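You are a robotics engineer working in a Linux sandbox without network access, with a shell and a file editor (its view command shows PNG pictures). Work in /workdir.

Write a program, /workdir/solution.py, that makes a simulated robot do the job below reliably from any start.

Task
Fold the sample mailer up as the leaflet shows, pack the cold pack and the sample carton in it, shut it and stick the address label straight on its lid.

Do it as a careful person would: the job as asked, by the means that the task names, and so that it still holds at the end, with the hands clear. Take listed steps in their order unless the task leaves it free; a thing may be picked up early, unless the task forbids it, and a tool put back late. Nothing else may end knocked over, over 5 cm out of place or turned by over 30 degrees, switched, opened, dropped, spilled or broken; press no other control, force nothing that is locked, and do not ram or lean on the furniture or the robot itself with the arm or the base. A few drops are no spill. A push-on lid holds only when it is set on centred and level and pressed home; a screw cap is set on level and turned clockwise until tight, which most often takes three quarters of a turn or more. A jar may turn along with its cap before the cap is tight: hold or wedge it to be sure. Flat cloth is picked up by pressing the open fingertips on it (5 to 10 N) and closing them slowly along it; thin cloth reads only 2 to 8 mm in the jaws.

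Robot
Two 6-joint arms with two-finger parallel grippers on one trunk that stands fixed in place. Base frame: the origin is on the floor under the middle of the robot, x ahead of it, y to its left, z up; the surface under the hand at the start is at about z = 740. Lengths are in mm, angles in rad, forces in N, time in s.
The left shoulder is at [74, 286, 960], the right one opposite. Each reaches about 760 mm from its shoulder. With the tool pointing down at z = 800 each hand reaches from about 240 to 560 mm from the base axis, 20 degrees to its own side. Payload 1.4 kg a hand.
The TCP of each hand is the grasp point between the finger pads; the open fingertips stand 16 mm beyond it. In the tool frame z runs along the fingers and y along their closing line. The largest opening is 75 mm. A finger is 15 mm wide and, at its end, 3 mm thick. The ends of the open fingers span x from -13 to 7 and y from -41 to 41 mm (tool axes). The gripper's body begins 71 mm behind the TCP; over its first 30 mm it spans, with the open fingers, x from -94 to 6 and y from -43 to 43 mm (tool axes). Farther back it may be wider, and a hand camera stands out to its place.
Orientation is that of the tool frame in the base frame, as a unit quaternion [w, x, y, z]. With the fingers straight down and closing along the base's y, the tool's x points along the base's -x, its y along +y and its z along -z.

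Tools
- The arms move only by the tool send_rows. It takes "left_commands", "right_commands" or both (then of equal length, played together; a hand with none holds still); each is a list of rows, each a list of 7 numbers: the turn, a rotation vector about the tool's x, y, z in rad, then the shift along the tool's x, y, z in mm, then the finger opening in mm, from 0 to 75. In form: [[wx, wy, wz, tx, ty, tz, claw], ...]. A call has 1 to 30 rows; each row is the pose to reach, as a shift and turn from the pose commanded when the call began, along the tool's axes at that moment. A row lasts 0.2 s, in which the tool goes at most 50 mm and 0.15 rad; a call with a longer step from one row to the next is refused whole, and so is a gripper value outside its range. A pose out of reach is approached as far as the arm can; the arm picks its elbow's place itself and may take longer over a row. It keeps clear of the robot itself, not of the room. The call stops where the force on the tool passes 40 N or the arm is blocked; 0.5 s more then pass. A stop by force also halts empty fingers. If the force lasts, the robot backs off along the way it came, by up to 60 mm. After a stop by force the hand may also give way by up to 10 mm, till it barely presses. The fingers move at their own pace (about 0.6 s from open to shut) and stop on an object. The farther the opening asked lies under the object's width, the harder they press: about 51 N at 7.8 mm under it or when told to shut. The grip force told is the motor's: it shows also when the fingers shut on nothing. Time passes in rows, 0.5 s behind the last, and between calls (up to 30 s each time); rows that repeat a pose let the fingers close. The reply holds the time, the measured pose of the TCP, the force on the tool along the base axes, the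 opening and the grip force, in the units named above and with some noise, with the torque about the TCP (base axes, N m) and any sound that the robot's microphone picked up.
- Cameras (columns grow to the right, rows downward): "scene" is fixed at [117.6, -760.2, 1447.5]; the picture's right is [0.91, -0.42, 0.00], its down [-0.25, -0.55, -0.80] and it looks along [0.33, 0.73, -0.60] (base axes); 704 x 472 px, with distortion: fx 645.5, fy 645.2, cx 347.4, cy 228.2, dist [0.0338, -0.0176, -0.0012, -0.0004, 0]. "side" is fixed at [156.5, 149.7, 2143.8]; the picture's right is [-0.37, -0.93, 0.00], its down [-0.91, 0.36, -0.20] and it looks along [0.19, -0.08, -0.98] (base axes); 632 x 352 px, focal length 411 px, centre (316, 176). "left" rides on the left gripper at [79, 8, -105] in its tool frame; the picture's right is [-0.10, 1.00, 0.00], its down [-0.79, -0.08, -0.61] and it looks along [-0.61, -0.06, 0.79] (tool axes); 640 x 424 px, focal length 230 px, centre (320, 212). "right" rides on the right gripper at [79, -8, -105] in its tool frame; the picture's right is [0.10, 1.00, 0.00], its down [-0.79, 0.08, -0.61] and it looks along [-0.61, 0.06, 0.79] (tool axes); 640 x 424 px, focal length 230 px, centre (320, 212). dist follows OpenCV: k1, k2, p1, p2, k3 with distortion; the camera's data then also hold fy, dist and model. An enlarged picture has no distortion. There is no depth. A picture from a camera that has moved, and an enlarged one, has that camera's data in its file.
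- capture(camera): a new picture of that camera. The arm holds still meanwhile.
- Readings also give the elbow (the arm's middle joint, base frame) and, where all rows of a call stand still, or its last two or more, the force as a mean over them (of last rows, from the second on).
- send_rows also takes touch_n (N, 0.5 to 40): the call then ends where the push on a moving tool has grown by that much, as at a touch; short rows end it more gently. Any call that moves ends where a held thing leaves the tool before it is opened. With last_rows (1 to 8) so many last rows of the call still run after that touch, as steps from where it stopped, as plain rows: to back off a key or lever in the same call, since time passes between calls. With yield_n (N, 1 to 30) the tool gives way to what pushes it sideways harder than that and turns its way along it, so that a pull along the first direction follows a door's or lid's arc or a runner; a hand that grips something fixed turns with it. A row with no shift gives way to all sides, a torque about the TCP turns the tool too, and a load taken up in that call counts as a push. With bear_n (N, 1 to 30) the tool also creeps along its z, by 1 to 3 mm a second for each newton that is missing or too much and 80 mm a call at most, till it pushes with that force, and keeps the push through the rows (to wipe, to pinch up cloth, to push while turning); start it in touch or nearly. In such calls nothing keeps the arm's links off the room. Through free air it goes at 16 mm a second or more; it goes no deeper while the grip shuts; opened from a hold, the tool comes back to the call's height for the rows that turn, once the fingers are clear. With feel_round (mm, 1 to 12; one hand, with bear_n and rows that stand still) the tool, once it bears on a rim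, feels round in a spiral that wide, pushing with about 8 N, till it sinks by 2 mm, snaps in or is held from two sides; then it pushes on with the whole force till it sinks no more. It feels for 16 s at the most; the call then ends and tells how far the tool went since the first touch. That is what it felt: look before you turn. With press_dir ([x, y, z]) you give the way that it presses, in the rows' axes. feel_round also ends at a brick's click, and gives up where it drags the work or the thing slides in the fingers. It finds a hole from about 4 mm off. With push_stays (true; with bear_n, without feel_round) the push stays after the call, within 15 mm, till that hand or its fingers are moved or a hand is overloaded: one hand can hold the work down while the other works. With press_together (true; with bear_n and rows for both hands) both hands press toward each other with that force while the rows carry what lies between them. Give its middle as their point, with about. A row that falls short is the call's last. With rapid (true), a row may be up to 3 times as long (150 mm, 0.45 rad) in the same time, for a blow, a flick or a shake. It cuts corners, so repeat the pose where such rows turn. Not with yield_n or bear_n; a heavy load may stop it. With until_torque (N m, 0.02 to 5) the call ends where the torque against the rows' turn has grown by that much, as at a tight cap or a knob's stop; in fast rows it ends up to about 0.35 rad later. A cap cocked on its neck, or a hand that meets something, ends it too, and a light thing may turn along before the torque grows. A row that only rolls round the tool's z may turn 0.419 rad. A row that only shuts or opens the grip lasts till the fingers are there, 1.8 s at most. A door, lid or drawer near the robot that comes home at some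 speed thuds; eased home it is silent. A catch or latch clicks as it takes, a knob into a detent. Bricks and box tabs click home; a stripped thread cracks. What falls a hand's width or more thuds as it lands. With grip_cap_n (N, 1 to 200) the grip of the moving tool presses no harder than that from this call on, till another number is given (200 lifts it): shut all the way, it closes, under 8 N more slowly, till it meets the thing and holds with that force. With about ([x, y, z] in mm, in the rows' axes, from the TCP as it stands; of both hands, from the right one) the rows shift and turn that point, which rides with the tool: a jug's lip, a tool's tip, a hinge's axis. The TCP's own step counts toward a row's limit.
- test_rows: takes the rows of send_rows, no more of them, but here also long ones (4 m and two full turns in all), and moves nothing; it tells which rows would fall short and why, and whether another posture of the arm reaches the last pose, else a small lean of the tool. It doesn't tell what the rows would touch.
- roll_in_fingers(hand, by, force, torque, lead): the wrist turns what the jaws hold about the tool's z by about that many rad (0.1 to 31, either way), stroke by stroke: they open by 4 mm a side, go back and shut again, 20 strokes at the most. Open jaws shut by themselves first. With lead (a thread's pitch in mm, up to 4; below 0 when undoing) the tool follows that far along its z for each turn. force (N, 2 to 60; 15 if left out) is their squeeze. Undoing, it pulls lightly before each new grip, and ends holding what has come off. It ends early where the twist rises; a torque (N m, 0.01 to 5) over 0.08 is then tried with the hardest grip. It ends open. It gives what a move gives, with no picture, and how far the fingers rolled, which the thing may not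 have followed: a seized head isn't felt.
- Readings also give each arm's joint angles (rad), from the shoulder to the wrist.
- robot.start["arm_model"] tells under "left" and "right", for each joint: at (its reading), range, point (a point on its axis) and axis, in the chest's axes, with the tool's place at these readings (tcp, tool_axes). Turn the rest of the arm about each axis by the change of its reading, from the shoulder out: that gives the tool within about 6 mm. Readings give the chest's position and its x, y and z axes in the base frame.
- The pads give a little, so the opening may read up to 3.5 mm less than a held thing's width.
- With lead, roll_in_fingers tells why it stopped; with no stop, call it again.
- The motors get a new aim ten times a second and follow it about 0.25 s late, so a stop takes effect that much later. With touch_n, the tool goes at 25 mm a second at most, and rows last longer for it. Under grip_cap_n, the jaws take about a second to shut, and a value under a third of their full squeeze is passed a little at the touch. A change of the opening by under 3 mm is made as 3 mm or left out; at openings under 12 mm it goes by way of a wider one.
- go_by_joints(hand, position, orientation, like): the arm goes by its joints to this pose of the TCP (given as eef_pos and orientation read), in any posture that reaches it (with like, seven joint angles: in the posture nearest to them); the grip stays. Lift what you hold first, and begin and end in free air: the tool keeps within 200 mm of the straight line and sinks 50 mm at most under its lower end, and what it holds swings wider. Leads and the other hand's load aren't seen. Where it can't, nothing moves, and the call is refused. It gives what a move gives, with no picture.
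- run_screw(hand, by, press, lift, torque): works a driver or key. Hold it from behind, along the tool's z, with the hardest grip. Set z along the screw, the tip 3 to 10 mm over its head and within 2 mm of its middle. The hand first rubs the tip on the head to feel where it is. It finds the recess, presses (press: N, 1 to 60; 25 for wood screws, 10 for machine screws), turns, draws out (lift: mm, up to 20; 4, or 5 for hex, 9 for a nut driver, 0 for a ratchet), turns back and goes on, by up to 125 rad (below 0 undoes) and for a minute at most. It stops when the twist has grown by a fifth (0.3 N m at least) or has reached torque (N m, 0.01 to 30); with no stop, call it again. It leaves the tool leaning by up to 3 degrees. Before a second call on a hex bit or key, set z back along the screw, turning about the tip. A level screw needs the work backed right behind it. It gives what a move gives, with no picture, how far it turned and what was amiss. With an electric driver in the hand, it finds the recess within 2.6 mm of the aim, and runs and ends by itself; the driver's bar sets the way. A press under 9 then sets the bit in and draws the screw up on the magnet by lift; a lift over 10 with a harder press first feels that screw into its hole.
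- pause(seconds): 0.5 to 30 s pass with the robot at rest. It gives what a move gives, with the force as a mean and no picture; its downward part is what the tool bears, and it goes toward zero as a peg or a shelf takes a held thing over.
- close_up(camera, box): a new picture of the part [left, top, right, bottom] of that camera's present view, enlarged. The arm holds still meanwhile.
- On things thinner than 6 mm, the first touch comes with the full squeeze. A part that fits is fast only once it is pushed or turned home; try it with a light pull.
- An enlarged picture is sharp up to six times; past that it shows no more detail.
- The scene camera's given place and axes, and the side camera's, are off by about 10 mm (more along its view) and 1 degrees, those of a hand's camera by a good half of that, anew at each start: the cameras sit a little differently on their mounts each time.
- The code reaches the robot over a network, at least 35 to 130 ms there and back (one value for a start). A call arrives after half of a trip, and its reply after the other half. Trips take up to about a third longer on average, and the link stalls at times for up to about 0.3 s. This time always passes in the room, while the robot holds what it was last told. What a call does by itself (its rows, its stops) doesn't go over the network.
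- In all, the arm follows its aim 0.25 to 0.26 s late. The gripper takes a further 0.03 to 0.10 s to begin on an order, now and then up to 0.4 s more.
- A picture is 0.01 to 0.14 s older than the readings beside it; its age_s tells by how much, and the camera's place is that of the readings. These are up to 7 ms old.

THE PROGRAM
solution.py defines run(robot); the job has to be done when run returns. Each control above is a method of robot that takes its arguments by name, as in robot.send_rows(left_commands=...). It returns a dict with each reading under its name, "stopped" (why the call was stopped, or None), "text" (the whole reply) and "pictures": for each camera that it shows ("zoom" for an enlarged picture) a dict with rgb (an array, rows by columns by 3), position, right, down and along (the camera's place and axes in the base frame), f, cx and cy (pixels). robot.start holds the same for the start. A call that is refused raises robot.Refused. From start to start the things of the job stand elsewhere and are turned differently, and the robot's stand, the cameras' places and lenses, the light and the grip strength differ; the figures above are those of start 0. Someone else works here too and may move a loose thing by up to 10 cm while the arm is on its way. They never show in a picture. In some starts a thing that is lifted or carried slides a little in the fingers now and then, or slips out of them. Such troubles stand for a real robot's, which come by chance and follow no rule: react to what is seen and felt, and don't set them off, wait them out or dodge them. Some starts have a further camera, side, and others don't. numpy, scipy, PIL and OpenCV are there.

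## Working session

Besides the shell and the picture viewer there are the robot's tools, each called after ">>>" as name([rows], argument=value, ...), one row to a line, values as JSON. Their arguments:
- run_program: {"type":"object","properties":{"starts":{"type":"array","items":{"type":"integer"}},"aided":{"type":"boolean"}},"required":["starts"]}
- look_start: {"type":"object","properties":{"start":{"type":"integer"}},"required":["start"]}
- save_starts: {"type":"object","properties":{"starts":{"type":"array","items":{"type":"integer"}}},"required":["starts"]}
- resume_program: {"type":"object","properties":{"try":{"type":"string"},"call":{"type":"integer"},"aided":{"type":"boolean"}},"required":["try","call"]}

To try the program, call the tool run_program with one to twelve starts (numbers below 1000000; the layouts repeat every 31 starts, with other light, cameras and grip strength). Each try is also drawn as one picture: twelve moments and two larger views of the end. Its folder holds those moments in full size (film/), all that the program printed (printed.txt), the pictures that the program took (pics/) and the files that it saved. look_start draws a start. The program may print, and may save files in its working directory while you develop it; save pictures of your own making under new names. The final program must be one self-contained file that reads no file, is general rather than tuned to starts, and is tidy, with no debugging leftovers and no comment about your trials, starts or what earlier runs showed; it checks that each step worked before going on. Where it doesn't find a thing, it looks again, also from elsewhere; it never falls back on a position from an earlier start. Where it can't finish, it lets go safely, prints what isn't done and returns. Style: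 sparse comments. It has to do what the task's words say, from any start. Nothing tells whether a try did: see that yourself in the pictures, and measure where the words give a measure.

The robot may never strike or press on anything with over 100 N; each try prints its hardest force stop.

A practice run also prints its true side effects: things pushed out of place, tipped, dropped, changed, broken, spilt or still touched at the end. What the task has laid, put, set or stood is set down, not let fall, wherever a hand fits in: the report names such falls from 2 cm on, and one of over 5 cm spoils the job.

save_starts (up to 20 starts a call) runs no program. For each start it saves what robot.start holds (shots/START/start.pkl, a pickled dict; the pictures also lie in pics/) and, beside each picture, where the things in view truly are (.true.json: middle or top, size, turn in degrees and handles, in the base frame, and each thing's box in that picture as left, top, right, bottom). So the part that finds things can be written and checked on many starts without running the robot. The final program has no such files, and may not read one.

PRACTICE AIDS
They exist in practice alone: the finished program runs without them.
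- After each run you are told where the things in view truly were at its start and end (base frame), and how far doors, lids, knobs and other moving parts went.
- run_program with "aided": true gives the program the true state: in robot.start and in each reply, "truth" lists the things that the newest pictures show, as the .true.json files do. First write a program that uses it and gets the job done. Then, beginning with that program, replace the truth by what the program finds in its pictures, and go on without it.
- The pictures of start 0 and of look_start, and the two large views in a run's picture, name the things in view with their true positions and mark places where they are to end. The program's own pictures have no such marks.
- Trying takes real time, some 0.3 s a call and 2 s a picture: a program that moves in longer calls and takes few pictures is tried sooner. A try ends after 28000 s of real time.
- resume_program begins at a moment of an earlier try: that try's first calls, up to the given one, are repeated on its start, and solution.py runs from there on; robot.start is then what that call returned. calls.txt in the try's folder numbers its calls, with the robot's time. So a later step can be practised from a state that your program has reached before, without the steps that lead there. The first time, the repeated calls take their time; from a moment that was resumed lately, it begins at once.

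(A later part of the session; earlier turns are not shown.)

```bash
cd /workdir && cat src/f_room.py src/f_way.py src/g_bench.py
```

```text
# ---------------------------------------------------------------- the room

class Block:
    """An upright box on the table: its pose, its half sizes, its height."""

    def __init__(self, place, half, height):
        self.place, self.half, self.height = place, vec(*half), height

    def beside(self, P):
        """Level distances of points from it, negative inside."""
        d = abs((P[..., :2] - self.place[:2, 3]) @ self.place[:2, :2]) - self.half
        return np.linalg.norm(np.maximum(d, 0), axis=-1) + np.minimum(d.max(-1), 0)

    def solid(self):
        return solid(self.place, (*-self.half, -100), (*self.half, self.height))


class Room:
    """What the hands and the blank have to keep clear of."""

    def __init__(self):
        self.blocks = {"feeder": Block(flat(500, -340, 0), (270, 280), 80), "leaflet": Block(flat(800, 0, 0), (160, 500), 260)}
        self.edge, self.overhang, self.under = flat(250, 0, 0), [], None

    def inland(self, P):
        return (P - self.edge[:2, 3]) @ self.edge[:2, 0]

    def solids(self, but=None):
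        return TRUNK + self.overhang + [block.solid() for name, block in self.blocks.items() if name != but]


# ---------------------------------------------------------------- pushing the flat blank

CENTRE, SPREAD = vec(0, 58), 150.0
# Seats for a fingertip in the outline: the place, the open side, how far off it a push may point.
SEATS = [((0, -117), -90, 55), ((0, 298), 90, 10)] + [
    ((s * x, y), 90 + s * (side - 90), cone) for s in (-1, 1) for (x, y), side, cone in (
        ((147, -66), -45, 55), ((147, 66), 45, 55), ((103, 126), 20, 80), ((80, 238), 35, 45), ((200, -60), -90, 10),
        ((200, 60), 90, 10), ((226, 0), 0, 10), ((79, 262), 0, 10), ((138, 192), 0, 10), ((70, -127), -90, 10))]
RIM = edge_points([OUTLINE], 22, 4)[0]


def carried(states, points):
    """Points of the blank for states (x, y, yaw in rad)."""
    c, s = np.cos(states[..., 2:]), np.sin(states[..., 2:])
    return np.stack([states[..., :1] + c * points[..., 0] - s * points[..., 1],
                     states[..., 1:2] + s * points[..., 0] + c * points[..., 1]], -1)


def strokes():
    """Every push: its seat, the seat's open side, and the blank's path in its own frame."""
    seats, sides, paths = [], [], []
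    for point, side, cone in SEATS:
        for off in np.linspace(-cone, cone, 3 + 2 * int(cone / 20)):
            f, r = rz(side + 180 + off)[:2, 0], np.subtract(point, CENTRE)
            w = (r[0] * f[1] - r[1] * f[0]) / SPREAD ** 2 + 1e-7
            pole = CENTRE + vec(-f[1], f[0]) / w
            speed = abs(w) * np.linalg.norm(point - pole)
            for length in (10, 20, 35, 60, 100, 160, 240)[:7 if cone > 10 else 5]:
                a = np.linspace(0, 1, 7) * length * w / speed
                turned = carried(np.c_[0 * a, 0 * a, a], pole[None])[:, 0]
                seats.append(point), sides.append(rz(side)[:2, 0]), paths.append(np.c_[pole - turned, a])
    return np.array(seats, float), np.array(sides), np.array(paths)


def plan_strokes(room, M, goal, depth=5, width=30):
    """First strokes of the best ways found to push the blank from M to goal, the best one first."""
    seats, sides, paths = strokes()
    target = vec(*tf(goal, (*CENTRE, 0))[:2], np.radians(yaw_of(goal)))

    def crowding(states):
        rim = carried(states, RIM)
        total = np.maximum(0, 55 - room.inland(carried(states, CENTRE[None])[..., 0, :])) / 10
        for block in room.blocks.values():
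            total = total + np.maximum(0, 14 - block.beside(rim).min(-1)) / (10 if block.height > 40 else 25)
        return total

    def remainder(states):
        away = np.linalg.norm(carried(states, CENTRE[None])[..., 0, :] - target[:2], axis=-1)
        off = np.hypot(away, 150 * wrap(states[..., 2] - target[2], 2 * np.pi))
        return off / 60 + 1.5 * np.clip((off - 6) / 10, 0, 1)

    states, spent, first = vec(*M[:2, 3], np.radians(yaw_of(M)))[None], np.zeros(1), None
    least = np.full(len(paths), np.inf)
    for _ in range(depth):
        ways = np.concatenate([carried(states[:, None], paths[None, ..., :2]), (states[:, None, None, 2] + paths[..., 2])[..., None]], -1)
        tips = np.concatenate([carried(ways[:, :, 0], (seats + 24 * sides)[None, :, None]),
                               carried(ways[:, :, ::2], seats[None, :, None, None])[..., 0, :]], 2)
        reach = np.min([np.maximum(abs(np.linalg.norm(tips - shoulder(h)[:2], axis=-1) - 380).max(-1), 110) for h in HANDS], 0)
        fit = (reach < 190) & (room.inland(tips).min(-1) > 14) & (tips[..., 0].min(-1) > 228)
        for block in room.blocks.values():
            fit &= block.beside(tips).min(-1) > (50 if block.height > 40 else 24)
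        node, stroke = np.nonzero(fit)
        ends = ways[node, stroke, -1]
        cost = spent[node] + 0.6 + (reach[node, stroke] - 110) / 200
        kept = np.argsort(cost + remainder(ends))[:25 * width]
        node, stroke, ends, cost = node[kept], stroke[kept], ends[kept], cost[kept]
        cost += np.maximum(0, crowding(ways[node, stroke, 2::2]).max(-1) - 0.9 * crowding(states)[node])
        origin = stroke if first is None else first[node]
        np.minimum.at(least, origin, cost + remainder(ends))
        order = np.argsort(cost + remainder(ends))
        cells = np.round(ends[order] / (25, 25, 0.15))
        kept = order[np.sort(np.unique(cells, axis=0, return_index=True)[1])[:width]]
        states, spent, first = ends[kept], cost[kept], origin[kept]
    return [(seats[k], sides[k], paths[k]) for k in np.argsort(least)[:12] if np.isfinite(least[k])]


def reaching(hand, point, roll):
    """A tip pose at a point near the table, leaning outward as far as its distance asks."""
    d = point[:2] - shoulder(hand)[:2]
    return tool(point, np.degrees(np.arctan2(d[1], d[0])), np.clip((np.linalg.norm(d) - 370) / 5, 0, 42), roll)


def stroke_poses(room, M, seat, side, path):
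    """The hand that suits a stroke best and its poses: above, down, seated, along. None if neither can."""
    points = [(*(seat + 24 * side), 70), (*(seat + 24 * side), -1)] + [(*p, -1) for p in carried(path, seat[None])[:, 0]]
    options = []
    for hand in HANDS:
        for roll in range(-90, 91, 30):
            poses = [reaching(hand, p, roll) @ shift(3 * abs(roll) / 90, 0, 0) for p in tf(M, points)]
            if inverse(hand, poses[1]) is not None:
                options.append((ease(hand, poses, room.solids(), hull(0)) - abs(roll) / 900 - np.linalg.norm(poses[4][:3, 3] - shoulder(hand)) / 2000, hand, poses))
    return max((o for o in options if o[0] > -0.15), key=lambda o: o[0], default=(0, None, None))[1:]


def overlook(solids, hand, point, height=130):
    """A pose from which the hand's camera sees the point well, or None where there is no room for one."""
    d = point[:2] - shoulder(hand)[:2]
    options = [(-9, None)]
    for pitch in range(0, 46, 9):
        for turn in (0, -25, 25, -50, 50):
            T = tool((0, 0, 0), np.degrees(np.arctan2(d[1], d[0])) + turn, pitch)
            C = T @ camera_mount(hand)
            gaze = C[:3, 2] - 0.25 * C[:3, 1]
            T[:3, 3] = point + vec(0, 0, height) - (C[:3, 3] - gaze * (height + C[2, 3]) / gaze[2]) * (1, 1, 0)
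            if margin(hand, T) > 0.05 and distances(body(hand, inverse(hand, T), hull(60)), solids) > 25:
                options.append((ease(hand, [T], solids, hull(60)) - pitch / 150 - abs(turn) / 200, T))
    return best(options)[1]


# ---------------------------------------------------------------- ways through free air

def solid(T, low, high):
    """A box between two corners in the frame T: the inverse of its middle's pose, and its half sizes."""
    low, high = vec(*low), vec(*high)
    return inv(T @ shift(*(low + high) / 2)), abs(high - low) / 2


BEAM = solid(np.eye(4), (-75, -436, 805), (170, 436, 865))
TRUNK = [(BEAM[0], BEAM[1] + 11)] + [solid(shift(*shoulder(hand)), (-62, -62, -100), (62, 62, 50)) for hand in HANDS]
TABLETOP = solid(np.eye(4), (0, -900, 600), (1200, 900, TABLE))


def mailer_solids(M, angles):
    return [solid(M @ frame(name, angles), (*outline.min(0), 0), (*outline.max(0), CARD)) for name, (*_, outline) in PANELS.items()]


def body(hand, q, points):
    """Points of the tip frame, and some on the wrist and forearm, in the base frame."""
    frames = links(hand, q)[0]
    wrist = [(x, y, z) for x in (230, 325) for y in (-38, 38) for z in (220, 290, 360)]
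    forearm = [(x, y, z) for x in range(50, 250, 45) for y in (-35, 35) for z in (290, 360)]
    return np.vstack([tf(frames[-1] @ pose(DOWN, (221, 0, 67.7)), points), tf(frames[3], wrist), tf(frames[2], forearm)])


def distances(points, solids):
    """For each cloud of points, its least distance from the boxes, negative inside."""
    least = np.full(points.shape[:-2], np.inf)
    for F, half in solids:
        d = abs(tf(F, points)) - half
        least = np.minimum(least, (np.linalg.norm(np.maximum(d, 0), axis=-1) + np.minimum(d.max(-1), 0)).min(-1))
    return least


def ease(hand, poses, solids, points):
    """1 where the joints, the arm and these points of the hand have ample room in all poses, under 0 where they have none."""
    joints = (min(margin(hand, T) for T in poses) - 0.05) / 0.3
    if joints < 0:
        return joints
    return min(1, joints, distances(np.array([body(hand, inverse(hand, T), points) for T in poses]), solids).min() / 25)


def cheapest_way(hand, A, B, vias, clearance):
    """The postures on the best way from A over the vias to B, and what its tight spots cost."""
    nodes = np.array([posture(hand, A), posture(hand, B)] + [inverse(hand, T) for T in vias if margin(hand, T) > 0.08])
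    room = clearance(nodes)
    kept = np.r_[0, 1, 2 + np.flatnonzero(room[2:] > min(20, room[:2].min() + 5))]
    nodes, room = nodes[kept], np.minimum(room[kept], 28)
    tips = np.array([forward(hand, q)[:3, 3] for q in nodes])
    length = np.maximum(np.linalg.norm(tips - tips[:, None], axis=-1), 250 * abs(nodes - nodes[:, None]).max(-1)) + 30
    tight = np.full(length.shape, np.nan)

    def tightness(i, j):
        count = int(length[i, j] / 18) + 2
        for s in np.linspace(0, 1, count)[count // 2 % 4::4], np.linspace(0, 1, count):
            wanted = np.minimum(28, 0.15 * length[i, j] * np.minimum(s, 1 - s) + np.where(s < 0.5, room[i], room[j]) - 3)
            total = 3 * count * np.mean(np.maximum(0, wanted - clearance(nodes[i] + np.outer(s, nodes[j] - nodes[i]))) ** 2)
            if total > 4000:
                break
        return total

    while True:
        before = dijkstra(length + np.nan_to_num(tight), indices=0, return_predecessors=True)[1]
        way = [1]
        while way[0] != 0:
            way.insert(0, before[way[0]])
        fresh = [(i, j) for i, j in zip(way, way[1:]) if np.isnan(tight[i, j])]
        if not fresh:
            return nodes[way[1:]], tight[way[:-1], way[1:]].sum()
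        i, j = fresh[0]
        tight[i, j] = tight[j, i] = tightness(i, j)


def plan_way(hand, A, B, solids, gap, load=None):
    """Poses to swing through from A to B that leave room to the solids, B the last."""
    points = hull(gap) if load is None else np.vstack([hull(gap), load])
    rng, nodes = np.random.default_rng(1), []
    near = [park(hand)] + [shift(dx, 0, dz) @ backed(T, back) for T in (A, B) for dx, dz, back in (
        (0, 0, 40), (0, 0, 90), (0, 40, 0), (0, 100, 0), (0, 180, 0), (-70, 40, 0), (0, 60, 60))]
    for count, spread in ((60, 80), (90, 120)):
        vias = [shift(*rng.normal((-20, 60 * SIDE[hand], 70), spread)) @ between(A, B, rng.uniform()) for _ in range(count)]
        nodes, tight = cheapest_way(hand, A, B, near + vias + [forward(hand, q) for q in nodes[:-1]],
                                    lambda postures: distances(np.array([body(hand, q, points) for q in postures]), solids))
        if tight < 500:
            break
    return [forward(hand, q) for q in nodes]


# ---------------------------------------------------------------- working on the mailer

# N mm a degree that the creases take while they spring.
STIFF = {"front": 5.5, "back": 5.5, "lid": 4.7, "tuck": 4.4, "ear": 1.7, "outer": 3.5, "top": 3.5, "inner": 3.5, "wing": 3.2}
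FINGER = np.array([(x, s * (3 + 0.2 * d), -d) for d in range(0, 50, 2) for s in (-1, 1) for x in (7, 0, -8 - 0.2 * d)], float)


def insisting(failure, tries=3):
    """Makes a step that tells whether it has worked be repeated until it has."""
    def wrap_step(step):
        @functools.wraps(step)
        def repeated(*args):
            for _ in range(tries):
                with contextlib.suppress(Miss):
                    if step(*args):
                        return
            raise Trouble(failure)
        return repeated
    return wrap_step


def other(hand):
    return HANDS[hand == "left"]


def hinged(y, angle):
    return about((0, y, 0), rx(angle))


def against(panel, angles, x, y, *attitude):
    """The pose in which the shut fingers touch the panel's outer face at this place."""
    T = tool(spot(panel, angles, x, y, 0), *attitude)
    F = frame(panel, angles)
    points, outline = tf(inv(F) @ T, FINGER), PANELS[panel][3].astype(np.float32)
    depth = max([z for x, y, z in points if cv2.pointPolygonTest(outline, (x, y), False) >= 0], default=0)
    return shift(*(-depth * F[:3, 2])) @ T


class Bench:
    """Moves given in the mailer's frame for the left hand; the right hand makes their mirror image."""

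    def __init__(self, robot):
        self.rig, self.room = Rig(robot), Room()
        self.M, self.angles = None, dict.fromkeys(CREASES, 0.0)
        self.survey, self.things = Survey(self.rig), {}
        self.stages, self.sites, self.swept, self.stage = None, None, None, 0
        self.watching, self.pull, self.fetching = set(), 2.0, False

    def moment(self, crease, angle):
        """What it takes to bend a crease this far from where it rests."""
        return STIFF[crease.split()[-1]] * max(0, min(angle - self.angles[crease], 0.443 * angle + 5))

    def bent(self, crease, angle):
        """Notes the set that a crease keeps after being bent this far."""
        self.angles[crease] = max(self.angles[crease], 0.557 * (angle - 9))

    def axes(self, hand):
        return self.M[:3, :3] * (SIDE[hand], 1, 1)

    def place(self, hand, T):
        return self.M @ for_hand(hand, T)

    def tip(self, hand):
        return for_hand(hand, inv(self.M) @ self.rig.tip(hand))

    def goal(self, hand):
        return for_hand(hand, inv(self.M) @ self.rig.arms[hand].goal)

    def gap(self, hand):
        return self.rig.arms[hand].gap

    def pinches(self, hand):
        """Whether the shut fingers have card between them."""
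        return self.rig.arms[hand].claw == 0 and 1 < self.gap(hand) < 12

    def do(self, hand, legs, free=False, braced=False, **options):
        """Follows legs; when braced, the other hand pushes back as it holds the mailer."""
        legs = [(None if T is None else self.place(hand, T), step, self.axes(hand) @ force, claw, hold)
                for T, step, force, claw, hold in legs]
        return self.rig.follow(hand, legs, free, other(hand) if braced else None, **options)

    def solids(self, hand, but=None):
        """All that this hand has to keep clear of."""
        return [TABLETOP] + self.room.solids(but) + mailer_solids(self.M, self.angles) + self.rig.arms[other(hand)].solids()

    def carry(self, hand, T, load=None, claw=None):
        """Takes the hand through free air to a pose given in the base frame; tells whether it has got there."""
        arm, idle, self.watching = self.rig.arms[hand], self.watching - {hand}, set()
        for watcher in idle:
            self.travel(watcher, park(watcher))
        if arm.astray:
            with contextlib.suppress(self.rig.robot.Refused):
                self.rig.jump(hand, arm.goal)
        arm.trim, gap = np.zeros(6), round(max(arm.gap, claw or 0))
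        way = plan_way(hand, arm.goal, T, self.solids(hand), gap, load)
        done = self.rig.follow(hand, [to(P, 0, claw=claw) for P in way] + [to()], free=True)
        if abs(arm.command - arm.q).max() > 0.07:
            arm.goal, arm.astray, done = arm.true(), True, False
        return done

    def travel(self, hand, T, claw=None):
        there = max(apart(T, self.rig.arms[hand].goal)) < 0.01 and claw in (None, self.rig.arms[hand].claw)
        if not (there or self.carry(hand, T, claw=claw) or self.carry(hand, T, claw=claw)):
            raise Trouble(f"the {hand} hand was stopped on its way")

    def held(self):
        return any(arm.force.any() or self.pinches(hand) for hand, arm in self.rig.arms.items())

    def lies_still(self):
        """Whether the cameras, as they now stand, show the mailer where it was."""
        M, _, share = fit_mailer(self.pictures(35), self.M, self.angles, ())
        distance, turn = apart(M, self.M)
        return share > 0.52 and distance < 5 and turn < 0.045

    def approach(self, hand, claw, start, *legs):
        """Travels to a pose in the mailer's frame, makes sure that the mailer is still there, and goes on in free air."""
        for last in (False, True):
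            if not self.held():
                fetch(self, 35)
            self.travel(hand, self.place(hand, start), claw)
            if last or self.held() or self.lies_still():
                break
            self.look([hand])
        if not self.do(hand, legs, free=True) or apart(self.tip(hand), self.goal(hand))[0] > 12:
            self.do(hand, [to(leg[0], 12) for leg in legs[-2::-1] if leg[0] is not None] + [to(start, 15)])
            self.look([hand])
            raise Miss(f"something is in the {hand} hand's way")

    def eased(self, hand):
        """Legs that take the push off."""
        return [to(force=self.axes(hand).T @ self.rig.arms[hand].force * 0.4), to()]

    def hold(self, hand, T, force):
        """Sets the shut fingers down at T and bears on it; where they slip off, they come down farther in."""
        self.lift_off(hand)
        for _ in range(3):
            with contextlib.suppress(Miss):
                self.approach(hand, 0, raised(T, 45), to(raised(T, 12), 20, hold=1))
                self.rig.settle(hand, 2)
                borne = self.do(hand, [to(T, 4), to(force=-force / 2 * UP), to(force=-force * UP, hold=1)])
                sunk = T[2, 3] - self.tip(hand)[2, 3]
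                if borne and sunk < 18:
                    return sunk
                self.do(hand, [to(self.tip(hand)), to(raised(self.tip(hand), sunk + 30), 12)])
                T = shift(2.5, 0, 0) @ T
        raise Trouble("the mailer could not be held down")

    def lift_off(self, hand, height=30):
        if self.rig.arms[hand].force.any():
            self.do(hand, self.eased(hand) + [to(raised(self.goal(hand), height), 12)])

    def let_go(self, hand, claw=30, distance=75):
        self.do(hand, self.eased(hand) + [to(claw=claw, hold=3), to(backed(self.goal(hand), distance), 12)], grip_cap_n=200)

    def sweep(self, hand, stages, step=5):
        """Follows stages of (pose, panel axes, push in those axes), adding what the push falls short."""
        extra = np.zeros(3)
        for stage in stages:
            self.do(hand, [to(T, step, R @ (push + extra)) for T, R, push in stage], braced=True)
            _, R, push = stage[-1]
            short = R.T @ self.axes(hand).T @ self.rig.shortfall(hand)
            extra = np.clip(extra + 0.8 * short, (-2, -2, -0.6 * push[2]), (2, 2, 2 + 0.6 * push[2]))

    def next_stage(self):
        self.stage += 1

    def off_site(self, within):
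        distance, turn = apart(self.M, self.sites[self.stage])
        return max(distance, 180 * turn) > within

    def shove(self, hand, press=12):
        """Takes the mailer to its site with the hand that grips it; tells whether the hand still has it."""
        site = self.sites[self.stage]
        for _ in range(2):
            if self.off_site(9) and self.pinches(hand):
                self.travel(other(hand), park(other(hand)))
                grip = pose(self.goal(hand)[:3, :3], self.tip(hand)[:3, 3])
                there = for_hand(hand, inv(self.M) @ site @ for_hand(hand, grip))
                self.do(hand, self.eased(hand) + [to(raised(grip, 5), 3), to(raised(there, 5), 7, hold=1)])
                self.M = site if self.pinches(hand) else between(self.M, site, 0.5)
                if self.pinches(hand):
                    self.rig.settle(hand, 2)
                    self.do(hand, [to(grip, 3, hold=1), to(force=-press * UP, hold=1)])
                    self.look([other(hand)])
        return self.pinches(hand)

    def move_on(self, hand, take, press=12):
        """Brings the mailer to the site of the next stage. Where it slips from the hand, it is taken anew."""
        self.next_stage()
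        for _ in range(3):
            if self.shove(hand, press):
                return self.do(hand, [to(force=-press * UP, hold=1)])
            self.let_go(hand, 38)
            self.look(HANDS, "front")
            take(self, hand)
        raise Trouble("the mailer slips from the fingers")

    def lookout(self, hand, headings=(15, 30, 0, 45)):
        """Takes the hand to where its camera sees the mailer from the side and above."""
        options = [(0.1, park(hand))]
        for k, heading in enumerate(headings):
            for back, height in ((105, 215), (140, 200), (70, 250), (200, 190)):
                T = self.place(hand, shift(0, 20, 0) @ pose(rz(heading)) @ tool((-back, 0, height), 0, 22))
                options.append((ease(hand, [T], self.solids(hand), hull(60)) - k / 30 - abs(back - 105) / 700, T))
        T, watching, self.watching = best(options)[1], self.watching, set()
        if apart(T, self.rig.arms[hand].goal)[0] > 30:
            self.carry(hand, T, claw=60)
        self.watching = watching | {hand}

    def pictures(self, room, loose=()):
        shapes = [mailer_points(self.M, angles) for angles in (self.angles, {**self.angles, **{c: 0 for c in loose if c == "lid"}})]
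        points = np.vstack([np.vstack(shapes) + d for d in room * np.vstack([np.eye(3), -np.eye(3)[:2]])])
        return [view for view in (self.rig.zoom(name, points) for name in (*HANDS, *self.rig.mounts)) if view]

    def look(self, hands, *loose):
        """Finds the mailer's place and angles anew; the hands named are free to go and look.

        With no hand free, unclear pictures leave all as it was expected.
        """
        for far, headings in ((False, (15, 30, 0, 45)), (True, (15, 30, 0, 45)), (True, (60, 75, 45))):
            for hand in hands:
                self.lookout(hand, headings)
            M, angles, share = fit_mailer(self.pictures(130 if far else 35, loose), self.M, self.angles, loose, far)
            if share > 0.52:
                self.M, self.angles = M, angles
            if share > 0.52 or not hands:
                return
        raise Trouble("the mailer does not lie as expected")


class StandIn:
    """A rig that moves nothing, on which all goes well, and which notes the poses asked of it."""

    def __init__(self):
        self.arms, self.poses, self.heard = {hand: Arm(hand) for hand in HANDS}, [], ""
        for hand, arm in self.arms.items():
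            arm.goal = park(hand)

    def follow(self, hand, legs, *_, **__):
        arm = self.arms[hand]
        for T, _, force, claw, _ in legs:
            arm.goal, arm.claw = arm.goal if T is None else T, arm.claw if claw is None else claw
            arm.force, arm.gap, self.heard = force, max(arm.claw, CARD), "click"
            if not any(h == hand and max(apart(P, arm.goal) * vec(1, 100)) < 14 for h, P, _ in self.poses):
                self.poses.append((hand, arm.goal, round(arm.claw)))
        return True

    def tip(self, hand):
        return self.arms[hand].goal

    def shortfall(self, hand):
        return np.zeros(3)

    def settle(self, *_):
        pass

    def wait(self, _):
        pass


class Rehearsal(Bench):
    """Goes through the folding without the robot, to learn the poses of each stage and the room that it takes."""

    def __init__(self, steps):
        self.rig, self.M, self.angles, self.stage = StandIn(), np.eye(4), dict.fromkeys(CREASES, 0.0), 0
        self.stages, self.fetching = [(self.rig.poses, mailer_points(self.M, self.angles))], False
        for step in steps:
            step(self)

    def next_stage(self):
        self.rig.poses = [(hand, arm.goal, round(arm.claw)) for hand, arm in self.rig.arms.items() if arm.force.any()]
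        self.stages.append((self.rig.poses, mailer_points(self.M, self.angles)))

    def off_site(self, _):
        return False

    def shove(self, *_):
        return True

    def lies_still(self):
        return True

    def travel(self, hand, T, claw=None):
        self.rig.follow(hand, [to(T, claw=claw)])

    def lookout(self, *_):
        pass

    def look(self, *_):
        pass
```

```bash
cd /workdir && cat src/h_setup.py; cat tmp/t3.py; cat tmp/x_peel.py; cat dev/t_lab.py
```

```text
# ---------------------------------------------------------------- making ready

LABEL, GOODS = "address label", ("cold pack", "sample carton")


def calibrate(b, count):
    """Measures arms and cameras on the blank where it lies; tells whether it has lain still meanwhile."""
    b.survey.moved(b.M)
    b.survey.add_fixed()
    for hand in HANDS:
        b.survey.tour(hand, count, b.solids(hand))
        b.travel(hand, park(hand))
    b.survey.add_fixed()
    if not b.survey.solve():
        return False
    b.M = b.survey.blank()
    return True


def views_of_table(b):
    views = [b.rig.look(name) for name in b.rig.mounts]
    for hand in HANDS:
        b.travel(hand, aimed((300, 130 * SIDE[hand], 910), -75 * SIDE[hand], 10), 60)
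        views.append(b.rig.look(hand))
        b.travel(hand, park(hand))
    return views


@insisting("the flat mailer could not be found")
def find_mailer(b):
    b.M = search_blank(b.rig.lenses.values() if b.M is None else views_of_table(b))[1]
    return calibrate(b, 6)


def note(b, name, T):
    _, length, width, height = THINGS[name]
    place = flat(*T[:2, 3], wrap(yaw_of(T) + 90, 180) - 90)
    b.things[name] = raised(place, height)
    if name == LABEL:
        b.room.blocks["feeder"] = Block(place @ shift(0, 61, 0), (60, 59), height)
        b.room.overhang = [solid(b.things[name], (-47, -24, -3), (47, 22, 3))]
        b.room.under = solid(b.things[name], (-47, -24, -height), (47, 22, 0))
    else:
        b.room.blocks[name] = Block(place, (length / 2, width / 2), 2 * height)


def likely_places(b, hand, name, views):
    """Where to look for a thing: where it was last seen, round that, where other pictures show it, then all over."""
    if name in b.things:
        last = b.things[name][:2, 3]
        yield from (last + out * unit(last - shoulder(hand)[:2]) for out in (0, -80, 80))
        b.travel(hand, park(hand))
        views = [b.rig.look(camera) for camera in b.rig.mounts]
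    yield from (T[:2, 3] for T in (sighting(view, name) for view in views) if T is not None)
    yield from (vec(x, y * SIDE[hand]) for y in (330, 500, 160, 0) for x in (300, 450, 600))


def find(b, name, views=()):
    """Finds a loose thing and measures its pose from close by."""
    hand = "right" if name == LABEL else "left"
    for place in likely_places(b, hand, name, views):
        for _ in range(3):
            above = overlook(b.solids(hand), hand, vec(*place, TABLE + THINGS[name][3]), 110)
            if above is None:
                break
            b.travel(hand, above, 60)
            T = sighting(b.rig.look(hand), name)
            if T is None:
                break
            if np.linalg.norm(T[:2, 3] - place) < 45:
                return note(b, name, T)
            place = T[:2, 3]
    raise Trouble(f"the {name} could not be found")


def survey_room(b):
    for hand in HANDS:
        b.rig.jump(hand, park(hand))
    find_mailer(b)
    views = views_of_table(b)
    clear, edge = find_leaflet(views)
    if clear > 0.15:
        b.room.blocks["leaflet"] = Block(edge @ shift(150, 0, 0), (150, 240), 260)
    clear, edge = find_table_edge(views)
    if clear > 0.1:
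        b.room.edge = edge
    find(b, LABEL, views)
    b.travel("right", park("right"))
    for name in GOODS:
        find(b, name, views)


def rate_site(room, poses, mailer, M):
    """About 1 where the joints, the arms and the mailer all have ample room with the mailer at M, under 0 where not."""
    joints = (min(margin(hand, M @ T) for hand, T, _ in poses) - 0.05) / 0.25
    if joints < 0:
        return joints - 2
    arms = np.vstack([body(hand, inverse(hand, M @ T), hull(claw)) for hand, T, claw in poses])
    fixed = room.overhang + [block.solid() for name, block in room.blocks.items() if name not in GOODS]
    rates = np.minimum(1, [joints, distances(arms, fixed) / 28, distances(arms, TRUNK) / 25,
                           distances(mailer, fixed + [room.under]) / 18 + 0.2, room.inland(tf(M, (0, -85, 0))[:2]) / 20])
    return rates.min() + rates.mean() / 3 - abs(yaw_of(M) + 90) / 200


def slid(mailer, before, after):
    return np.vstack([tf(between(before, after, s), mailer) for s in (0.33, 0.67, 1)])


def note_swept(b):
    """Notes what hands and mailer will sweep over near the table."""
    swept = []
    for (poses, mailer), before, site in zip(b.stages, b.sites[:1] + b.sites, b.sites):
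        swept += [slid(mailer, before, site)] + [tf(site @ T, hull(claw)) for _, T, claw in poses]
    b.swept = np.vstack([points[points[:, 2] < TABLE + 32] for points in swept])


def best_site(rate):
    """The place that is rated highest, and its rating: a coarse search, then a climb from the best few."""
    grid = [flat(x, y, yaw) for x in range(350, 441, 30) for y in range(-60, 221, 40) for yaw in (-100, -90, -80)]
    tops = sorted(((rate(M), M) for M in grid), key=lambda option: -option[0])[:3]
    for size in (1, 1, 0.5, 0.5):
        steps = size * np.vstack([np.eye(3), -np.eye(3)]) * (15, 20, 6)
        tops = [best([(score, M)] + [(rate(P), P) for P in (flat(*(*M[:2, 3], yaw_of(M)) + step) for step in steps)]) for score, M in tops]
    return best(tops)


def choose_sites(b):
    """Finds the best place for each stage of the job."""
    b.stages = Rehearsal([raise_walls, fold_ears, roll_sides, reach_inside, fold_flaps, shut_lid]).stages

    def rate(k, before, M):
        return rate_site(b.room, b.stages[k][0], slid(b.stages[k][1], before, M), M) - apart(before, M)[0] / 1500

    b.sites = 2 * [best_site(lambda M: min(rate(0, M, M), rate(1, M, M)) + 0.2 * np.clip(rate(2, M, M), 0, 1))[1]]
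    for k in range(2, len(b.stages)):
        here = b.sites[-1]
        b.sites.append(best([(rate(k, here, here) + 0.1, here), best_site(lambda M: rate(k, here, M))])[1])
    note_swept(b)


GRIP = tool((3, 0, -6), 0, 29)


def grasp(b, T, solids):
    """How easy the better grasp of a thing at T is, and the thing's pose turned to suit it."""
    turned = [T @ pose(rz(flip)) for flip in (0, 180)]
    return best((ease("left", [P @ GRIP, raised(P @ GRIP, 60)], solids, hull(75, 24)), P) for P in turned)


def free_spot(b, name):
    """The best move of a thing, in a straight line over the table, to where it is out of the way and easy to grasp."""
    T, block = b.things[name], b.room.blocks[name]
    rim = np.pad(edge_points([rectangle(-1, 1, -1, 1) * block.half], 10)[0], ((0, 0), (0, 1)))
    others = [beside for key, beside in b.room.blocks.items() if key != name]
    blank, options = mailer_points(b.M, b.angles), []
    for x in range(280, 640, 20):
        for y in np.arange(max(520, *(b.things[good][1, 3] for good in GOODS)), 180, -20):
            move = shift(x - T[0, 3], y - T[1, 3], 0)
            way = [Block(between(block.place, move @ block.place, s), block.half, 0) for s in np.linspace(0.2, 1, 9)]
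            rims = np.array([tf(step.place, rim) for step in way])
            passing = min(*(beside.beside(rims).min() for beside in others), *(step.beside(blank).min() for step in way))
            room = min(beside.beside(rims[-1]).min() for beside in others)
            if b.room.inland(rims[-1, :, :2]).min() > 15:
                options.append((200 * min(0.6, grasp(b, move @ T, b.room.solids(name))[0]) + 6 * min(passing, 15) + 2 * min(room, 40)
                                + 5 * min(way[-1].beside(b.swept).min(), 30) - np.linalg.norm(move[:3, 3]) / 8, move))
    return best(options)[1]


def slide(b, name, move):
    """Slides a thing over the table with the fingertips on its top."""
    top = b.things[name][:3, 3] + THINGS[name][3] * UP
    poses = [reaching("left", top + s * move[:3, 3], 0) for s in np.linspace(0, 1, 5)]
    push = (0.35 * unit(move[:3, 3]) - UP) * (12 if name == "cold pack" else 6)
    b.travel("left", raised(poses[0], 45), 0)
    b.rig.follow("left", [to(raised(poses[0], 10), 15, hold=2)], free=True)
    b.rig.follow("left", [to(poses[0], 4), to(force=push * UP, hold=1), *[to(P, 8, push) for P in poses[1:]],
                          to(force=-2 * UP), to(), to(raised(poses[-1], 40), 15)])
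    note(b, name, move @ b.things[name])
    find(b, name)


def well_placed(b, name):
    return b.room.blocks[name].beside(b.swept).min() > 14 and grasp(b, b.things[name], b.room.solids(name))[0] > 0.25


def clear_goods(b):
    """Slides the goods out of the way of the folding, and to where the hand can take them."""
    for name in 3 * sorted(GOODS, key=lambda good: -b.things[good][1, 3]):
        if not well_placed(b, name):
            move = free_spot(b, name)
            if np.linalg.norm(move[:3, 3]) > 12:
                slide(b, name, move)


@insisting("the flat mailer was lost from sight")
def locate_blank(b, hand):
    above = overlook(b.solids(hand), hand, tf(b.M, (0, 30, 0)))
    b.travel(hand, park(hand) if above is None else above, 60)
    view = b.rig.look(hand)
    found = find_blank(view, b.M)
    b.M = levelled(view.pose @ found[0]) if found else search_blank(views_of_table(b))[1]
    return found is not None


def drag(b, hand, poses):
    """Draws the fingertip along the table, pulling as hard as that takes."""
    for A, B in zip(poses, poses[1:]):
        way = unit((B - A)[:3, 3])
        for _ in range(4):
            b.rig.follow(hand, [to(B, 9, b.pull * way - 2.5 * UP)])
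            b.pull = np.clip(b.pull + 0.8 * b.rig.shortfall(hand) @ way, 0.5, 8)
            if (B - b.rig.tip(hand))[:3, 3] @ way < (2 if B is poses[-1] else 8):
                break


def push_blank(b):
    """Makes the first stroke of the best way to the site."""
    for seat, side, path in plan_strokes(b.room, b.M, b.sites[1]):
        hand, poses = stroke_poses(b.room, b.M, seat, side, path)
        if hand:
            break
    else:
        raise Trouble("the flat mailer cannot be pushed into place")
    b.travel(other(hand), park(other(hand)))
    b.travel(hand, poses[0], 0)
    b.rig.follow(hand, [to(raised(poses[1], 14), 20), to(poses[1], 5)], free=True)
    b.M = b.M @ flat(*path[-1, :2], np.degrees(path[-1, 2]), 0)
    b.rig.follow(hand, [to(force=-3.5 * UP)])
    drag(b, hand, poses[1:])
    clear = shift(*8 * b.M[:3, :2] @ side) @ poses[-1]
    b.rig.follow(hand, [to(clear, 8), to(raised(clear, 60), 20)])
    locate_blank(b, hand)


def on_site(b, within):
    distance, turn = apart(b.M, b.sites[1])
    return distance < within and 160 * turn < within


def push_to_site(b):
    locate_blank(b, "left")
    for within in range(10, 40, 2):
        if not on_site(b, within):
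            push_blank(b)
    b.sites[0] = b.M


@insisting("the flat mailer does not come into place", 4)
def place_blank(b):
    clear_goods(b)
    push_to_site(b)
    if not on_site(b, 45):
        return False
    note_swept(b)
    for name in GOODS:
        find(b, name)
    clear_goods(b)
    b.travel("left", park("left"))
    return calibrate(b, 2) and on_site(b, 50)
import sys;sys.path.insert(0,'/workdir/dev')
from t_items import *
import pickle
def grip(h,heading,roll,x): return tool((x,-9,0),heading,90,roll)
for s in range(31):
    t=truth(s)[LABEL];T=flat(*t['centre'][:2],t['yaw'],816);feeder=solid(T,(-60,2,-76),(60,120,-1));out=[]
    for slope in (0,10):
      o=[]
      for h in HANDS:
        for roll in (90,-90):
            row=''
            for heading in range(0,181,10):
                e=-9
                for x in ((0,) if 50<=heading<=130 else (-34*np.sign(np.cos(np.radians(heading))),0)):
                    G=T@shift(x,-9,0)@pose(rz(heading)@ry(slope)@rz(-heading))@grip(h,heading,roll,0)@np.eye(4);G[:3,3]=tf(T,(x,-9,0))
                    e1=ease(h,[backed(G,d) for d in(0,35)],TRUNK+[TABLETOP],hull(30,48));e2=distances(tf(G,hull(30)),[feeder])/4
                    e=max(e,min(e1,e2))
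                row+='.' if e<0.1 else str(min(9,int(e*10)))
            o.append(row)
      out.append(' '.join(o))
    print('%2d %3.0f %4.0f %4.0f'%(s,*t['centre'][:2],t['yaw']),' | '.join(out))
def experiment(b):
    survey_room(b);M=b.M;A=b.angles
    b.angles=dict.fromkeys(CREASES,90.);b.M=flat(350,60,-90);ap,do_,lk=b.approach,b.do,b.look
    b.approach=b.do=b.look=lambda *a,**k:None
    turn_mailer(b);turn_mailer(b);_,hand,heading,slope,_=plan_label(b,b.M);b.M,b.angles=M,A;del b.approach,b.do,b.look
    find(b,LABEL);T=b.things[LABEL];f0=Rig.follow
    def f(rig,h,legs,*a,**k):
        if k.get('free') or h!=hand: return f0(rig,h,legs,*a,**k)
        for leg in ([legs] if len(legs)==3 else [[l] for l in legs]):
            r=f0(rig,h,leg,*a,**k);t=None
            for cam in ('scene',hand):
                v=rig.zoom(cam,tf(T,[(-90,-90,-40),(90,90,60),(90,-90,-40),(-90,90,60)]));t=ROBOT.last.get(LABEL) or t
                if v: cv2.imwrite(f'l{ROBOT.n:03d}.jpg',v.rgb[:,:,::-1],[1,92])
            arm=rig.arms[h];tip=inv(T)@rig.tip(h)
            o='P%d tip %s lag %s gap %.1f'%(ROBOT.n,tip[:3,3],(inv(T)@arm.goal-tip)[:3,3],arm.gap)
            if t: X=inv(T)@b.off@flat(*t['centre'][:2],t['yaw'],t['centre'][2]);o+=' label %s yaw %.1f tilt %s'%(X[:3,3],wrap(yaw_of(X),180),t.get('tilt'))
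            print(o);_print(o)
        return r
    Rig.follow=f;_print(hand,heading,slope)
    peel_label(b,hand,heading,slope)
import sys;sys.path.insert(0,'/workdir/dev');import time
from t_items import *
import pickle
for s in map(int,sys.argv[1:]):
    st=pickle.load(open(f'/workdir/shots/{s}/start.pkl','rb'));t=truth(s);b=Bench(type('R',(),{'start':st}))
    n=LABEL;note(b,n,flat(*t[n]['centre'][:2],t[n]['yaw']));b.angles=dict.fromkeys(CREASES,90.);b.M=flat(350,60,-90);b.room.blocks['leaflet']=Block(flat(850,0,0),(150,240),260)
    b.approach=b.do=b.look=lambda *a,**k:None
    t0=time.time();turn_mailer(b);turn_mailer(b);p=plan_label(b,b.M);print(s,b.M[:2,3].round(),round(yaw_of(b.M)),'%.2f'%p[0],p[1:],'%.1fs'%(time.time()-t0))
```

```bash
cd /workdir && ls runs | tail -20; ls runs/095_start*/ | head -80; cat start0/pics/000_scene.true.json 2>/dev/null | head -60; ls shots/0 shots/0/pics; cat dev/harness.py
```

```text
088_start5
088_start8
089_start5
090_start5
091_start0
091_start5
092_start0
092_start5
093_start15
093_start21
093_start3
093_start9
094_start1
094_start13
094_start20
094_start9
095_start15
095_start20
095_start21
095_start5
runs/095_start15/:
calls.txt
film
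film.png
l061.jpg
l062.jpg
l064.jpg
l065.jpg
l067.jpg
l068.jpg
l070.jpg
l071.jpg
l073.jpg
l074.jpg
l076.jpg
l077.jpg
log.txt
pics
printed.txt
solution.py

runs/095_start20/:
calls.txt
film
film.png
l058.jpg
l059.jpg
l061.jpg
l062.jpg
l064.jpg
l065.jpg
l067.jpg
l068.jpg
l070.jpg
l071.jpg
l075.jpg
l076.jpg
log.txt
pics
printed.txt
solution.py
stop073.jpg

runs/095_start21/:
calls.txt
film
film.png
l058.jpg
l059.jpg
l061.jpg
l062.jpg
l064.jpg
l065.jpg
l067.jpg
l068.jpg
l070.jpg
l071.jpg
l075.jpg
l076.jpg
log.txt
pics
printed.txt
solution.py
stop073.jpg

runs/095_start5/:
calls.txt
film
film.png
l057.jpg
l058.jpg
l060.jpg
l061.jpg
l063.jpg
l064.jpg
l066.jpg
l067.jpg
l069.jpg
l070.jpg
l074.jpg
shots/0:
pics
start.pkl

shots/0/pics:
000_left.json
000_left.png
000_left.true.json
000_right.json
000_right.png
000_right.true.json
000_scene.json
000_scene.png
000_scene.true.json
000_side.json
000_side.png
000_side.true.json

# ---- development harness
from scipy.optimize import least_squares
import pickle,base64,zlib,time,sys,io,traceback
np.set_printoptions(precision=1,suppress=True,linewidth=200)
T0=time.time();_print=print;LOGF=open('log.txt','w');NOTES=[]
def print(*a): _print(*a,file=LOGF,flush=True)
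def flag(*a): print('!!',*a);NOTES.append('[%d] '%ROBOT.n+' '.join(map(str,a)))
class Counted:
    def __init__(s,robot,n=0): s._r=robot;s.n=n;s.start=robot.start;s.Refused=robot.Refused;s.truth={};s.last={};s.pics=0
    def shot(s,tag):
        s.n+=1;r=s._r.capture(camera='scene');cv2.imwrite(f'{tag}{s.n:03d}.jpg',r['pictures']['scene']['rgb'][:,:,::-1],[1,92])
    def __getattr__(s,k):
        def f(**a):
            s.n+=1;r=getattr(s._r,k)(**a)
            if k in('capture','close_up'):
                s.pics+=1;s.last={t['name'].replace('sample mailer ',''):t for t in r.get('truth') or []};s.truth.update(s.last);RECENT.update(s.last)
            elif k!='pause': RECENT.clear()
            if r.get('stopped'):
                flag('stop in',stack(),str(r['stopped'])[:110]);s.shot('stop')
            x=[l for l in r['text'].split('\n') if not l.startswith(('left_','right_','chest','t:','left joints','right joints','stopped','stops so far','heard: nothing')) and 'f, cx and cy' not in l and l]
            if x and k in('send_rows','pause','go_by_joints'):
                print('  [%d]'%s.n,stack(1),str(x)[:260],r.get('heard',''))
                if 'reach' in str(x) or 'leant' in str(x): NOTES.append('[%d] %s %s'%(s.n,stack(1),str(x).replace('out of reach, approached as far as the arm can','')[:130]))
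            return r
        return f
RECENT={}
def stack(n=2):
    f=sys._getframe();L=[]
    while f:
        if f.f_code.co_name not in('stack','f','follow','do','hold','approach','let_go','carry','travel','lift_off','sweep','repeated','<genexpr>','send','logged','look','fit_mailer','g','sighting','sight_near'): L.append(f.f_code.co_name)
        f=f.f_back
    return '<'.join(L[:n])
class Pk(pickle.Pickler):
    def persistent_id(s,o):
        if isinstance(o,Counted): return 'robot'
        if isinstance(o,type) and o.__name__ in globals() and globals()[o.__name__] is o: return 'cls:'+o.__name__
def checkpoint(name,b):
    with open(f'ck_{name}.pkl','wb') as f: Pk(f).dump((ROBOT.n,name,b))
    print('CK',name,'call',ROBOT.n,'pics',ROBOT.pics,'%.0fs'%(time.time()-T0))
LONG={'front wall':'front','back wall':'back','lid':'lid','tuck flap':'tuck'}
for _h in HANDS: LONG.update({_h+' front ear':_h+' front ear',_h+' back ear':_h+' back ear',_h+' outer wall':_h+' outer',_h+' wall top':_h+' top',_h+' inner wall':_h+' inner',_h+' lid wing':_h+' wing'})
def short(c): return {'front':'FW','back':'BW','lid':'LID','tuck':'TK'}.get(c) or ''.join(w[0].upper() for w in c.split())
def true_state(t):
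    A={LONG[k]:v['now'] for k,v in t.items() if k in LONG};m=t.get('sample mailer')
    if m is None: return None,A
    P=[vec(0,0,0)];Q=[vec(*m['centre'])]
    for k,v in t.items():
        p=LONG.get(k,'')
        if p.endswith('outer'): P.append(vec(PANELS[p][1][0],0,0));Q.append(v['pivot'])
        if p in('front','back'): P.append(vec(0,PANELS[p][1][1],0));Q.append(v['pivot'])
        if p.endswith('inner') and p.replace('inner','outer') in A and p.replace('inner','top') in A: P.append(spot(p,A,PANELS[p][1][0],0));Q.append(v['pivot'])
    P,Q=np.array(P,float),np.array(Q,float)
    x=least_squares(lambda x:np.r_[(tf(flat(*x),P)-Q)[:,:2].ravel(),wrap(x[2]-m['yaw'])],[*m['centre'][:2],m['yaw']]).x
    return flat(*x),A
def fmt(T): return '(%.0f %.0f %.1f)'%(*T[:2,3],yaw_of(T))
def fmt1(T): return '(%.1f %.1f %.1f)'%(*T[:2,3],yaw_of(T))
def angs(A): return ' '.join(f'{short(c)}{A[c]:.0f}' for c in CREASES if c in A and abs(A[c])>1.5)
def wh(b,h,tag=''): print(' ',tag,h,'goal',b.goal(h)[:3,3],'is',b.tip(h)[:3,3],'F',b.axes(h).T@b.rig.reply[h+'_wrist_force'],'gap',b.rig.arms[h].gap)
def snap(b,tag='',cam='scene',room=60):
    v=b.rig.zoom(cam,np.vstack([mailer_points(b.M,b.angles)+d for d in room*np.vstack([np.eye(3),-np.eye(3)[:2]])]))
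    if v: cv2.imwrite(f's{ROBOT.n:03d}_{tag}.jpg',v.rgb[:,:,::-1],[1,92])
    M,A=true_state(RECENT);print('  snap',tag,ROBOT.n,fmt1(inv(b.M)@b.off@M) if M is not None else '',angs(A))
def logged(step,args):
    b=args[0]
    if isinstance(b,Rehearsal): return step(*args)
    name=step.__name__+''.join('_'+a.split()[0] for a in args[1:] if isinstance(a,str))
    if 'hold' not in name: print('>',name,ROBOT.n)
    try: ok=step(*args)
    except Miss as e: flag('miss',name,e);raise
    if not ok: flag('failed',name,'gaps',b.gap('left'),b.gap('right'),angs(b.angles))
    return ok
_fit=fit_mailer
def fit_mailer(views,M0,A0,loose,far=False):
    t=time.time();M,A,share=_fit(views,M0,A0,loose,far);TM,TA=true_state(RECENT);b=BENCH
    if TM is not None: TM=b.off@TM
    if 'keep' in FLAGS:
        V=[dict(v.__dict__,rgb=cv2.imencode('.png',v.rgb)[1]) for v in views];pickle.dump((V,M0,A0,loose,far,TM,TA,stack(),M,A,share),open(f'look{ROBOT.n:03d}.pkl','wb'))
    bad={c:A[c]-TA[c] for c in TA if abs(A[c]-TA[c])>(5 if c in loose or c in('front','back','lid') else 12)};D=inv(TM)@M if TM is not None else np.eye(4)
    print('  look',ROBOT.n,stack(1),''.join(v.name[:2]+' ' for v in views)+'share %.2f'%share,'moved',fmt1(inv(M0)@M),'err',fmt1(D) if TM is not None else '?','|',angs(TA or A),'| off',' '.join(f'{short(c)}{d:+.0f}' for c,d in bad.items()),'%.1fs'%(time.time()-t))
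    if bad or np.linalg.norm(D[:2,3])>3.5 or abs(yaw_of(D))>2 or share<=.52:
        if 'quiet' not in FLAGS: flag('look',stack(1),'%.2f'%share,fmt1(D),' '.join(f'{short(c)}{d:+.0f}' for c,d in bad.items()))
    if 'truth' in FLAGS: return M if TM is None else TM,{**A0,**TA},1
    return M,A,share
_calibrate=calibrate
def calibrate(b,count):
    ok=_calibrate(b,count);M=true_state(RECENT)[0]
    if ok and M is not None: b.off=b.M@inv(M)
    print('calibrated',ok,fmt(b.M),'vs true',fmt1(inv(M)@b.M) if M is not None else '');return ok
_sighting=sighting
def sighting(view,name,near=None):
    T=_sighting(view,name,near);t=ROBOT.last.get(name)
    if view.name in HANDS and stack(1)!='<listcomp>':
        o='  sight %d %s %s '%(ROBOT.n,stack(1),name)+(fmt(T) if T is not None else 'none')
        if t:
            X=BENCH.off@flat(*t['centre'][:2],t['yaw']);o+=' true %s z%.0f tilt %s'%(fmt(X),t['centre'][2],t.get('tilt'))
        print(o)
    return T
def traced(name,after=None):
    f=globals()[name]
    def g(b,*a):
        if isinstance(b,Rehearsal): return f(b,*a)
        print('>',name,ROBOT.n,*[x for x in a if isinstance(x,(str,int))]);r=f(b,*a)
        if after: print('  ',after(b,*a))
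        return r
    globals()[name]=g
traced('push_blank',lambda b:'%s true %s'%(fmt(b.M),ROBOT.last.get('sample mailer',{}).get('centre')))
traced('slide',lambda b,n,m:'%s by %s now %s'%(n,m[:2,3],fmt(b.things[n])))
for _n in('fold_flap','release_flap','peel_label','turn_mailer','seat_tabs','put_down'): traced(_n,lambda b,*a:'gaps %s %s'%(b.gap('left'),b.gap('right')))
def run(robot):
    global ROBOT,BENCH
    ROBOT=Counted(robot);k0=0
    if STATE:
        class U(pickle.Unpickler):
            def persistent_load(s,p): return ROBOT if p=='robot' else globals()[p[4:]]
        ROBOT.n,k0,b=U(io.BytesIO(zlib.decompress(base64.b64decode(STATE)))).load()
    else: b=Bench(ROBOT);b.off=np.eye(4)
    BENCH=b;end='done';b.__dict__.setdefault('fetching',False)
    if STATE and 'under' not in b.room.__dict__: note(b,LABEL,b.things[LABEL])
    for a in b.rig.arms.values(): a.__dict__.setdefault('trim',np.zeros(6))
    try:
        if 'experiment' in globals(): return experiment(b)
        for k,(name,step) in enumerate(STEPS):
            if k0<=k<int(FLAGS.get('stop',99)):
                print('=====',k,name);step(b)
                for v in b.rig.lenses.values(): v.rgb=None
                if k==0: print('leaflet',fmt(b.room.blocks['leaflet'].place@shift(-150,0,0)),'edge',fmt(b.room.edge))
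                if k==1: print('sites',*map(fmt,b.sites))
                checkpoint(k+1,b)
        if 'stop' not in FLAGS: withdraw(b)
    except Exception as e:
        end='ENDED in %d %s: %r'%(k if 'k' in locals() else -1,name if 'k' in locals() else '',e);print(traceback.format_exc())
        if not isinstance(e,Trouble): end+=traceback.format_exc()[-500:]
        else:
            snap(b,'end')
            try: withdraw(b)
            except Exception as e2: end+=' withdraw: %r'%e2
    finally:
        print(end);_print('\n'.join(NOTES[-12:]));_print(end,'calls',ROBOT.n,'pics',ROBOT.pics,'%.0fs'%(time.time()-T0))
_do=Bench.do
def do(b,hand,legs,*a,**k):
    r=_do(b,hand,legs,*a,**k)
    if not isinstance(b,Rehearsal) and any(x and x in FLAGS.get('trace','').split(',') for x in stack(3).split('<')):
        n=ROBOT.n;v=b.rig.zoom(FLAGS.get('cam','scene'),np.vstack([mailer_points(b.M,b.angles)+d for d in 20*np.vstack([np.eye(3),-np.eye(3)[:2]])]))
        if v: cv2.imwrite(f't{n:03d}.jpg',v.rgb[:,:,::-1],[1,92])
        M,A=true_state(RECENT);arm=b.rig.arms[hand]
        print('   %d %s'%(n,hand[0]),b.goal(hand)[:3,3].round().astype(int),'lag',(b.goal(hand)-b.tip(hand))[:3,3].round().astype(int),'F',b.axes(hand).T@arm.force,'g%.0f'%arm.gap,fmt(inv(b.M)@b.off@M) if M is not None else '',angs(A))
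    return r
Bench.do=do
_follow=Rig.follow
def follow(rig,hand,legs,*a,**k):
    r=_follow(rig,hand,legs,*a,**k);b=BENCH;arm=rig.arms[hand]
    if b.M is not None:
        g=b.goal(hand);t=b.tip(hand);q=arm.command;m=np.minimum(q-LOW,HIGH-q)
        print('   m%d %s %s'%(ROBOT.n,stack(1),hand[0]),g[:3,3].round().astype(int),'lag',(g-t)[:3,3].round().astype(int),'F',(b.axes(hand).T@arm.force).round().astype(int),'g%.0f'%arm.gap,'dq',(1000*(q-arm.q)).round().astype(int),'J%d:%.2f'%(m.argmin()+1,m.min()) if m.min()<.1 else '')
        if 'lab' in FLAGS and 'lay_label' in stack(4) and 'find' not in stack(2) and ROBOT.n>0 and not k.get('free'):
            v=rig.zoom('scene',tf(b.M,[(-100,-80,60),(100,80,100),(100,-80,60),(-100,80,100)]));t=ROBOT.last.get(LABEL)
            if v: cv2.imwrite(f'l{ROBOT.n:03d}.jpg',v.rgb[:,:,::-1],[1,92])
            if t: X=inv(b.M)@b.off@flat(*t['centre'][:2],t['yaw'],t['centre'][2]);print('  label',ROBOT.n,X[:3,3],'%.1f'%yaw_of(X),'tilt',t.get('tilt'))
    return r
Rig.follow=follow
_settle=Rig.settle
def settle(rig,hand,*a):
    n=ROBOT.n;arm=rig.arms[hand];e=(arm.goal-arm.true())[:3,3];_settle(rig,hand,*a);print('   m%d settle %d'%(ROBOT.n,ROBOT.n-n),e,(arm.goal-arm.true())[:3,3])
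Rig.settle=settle
```

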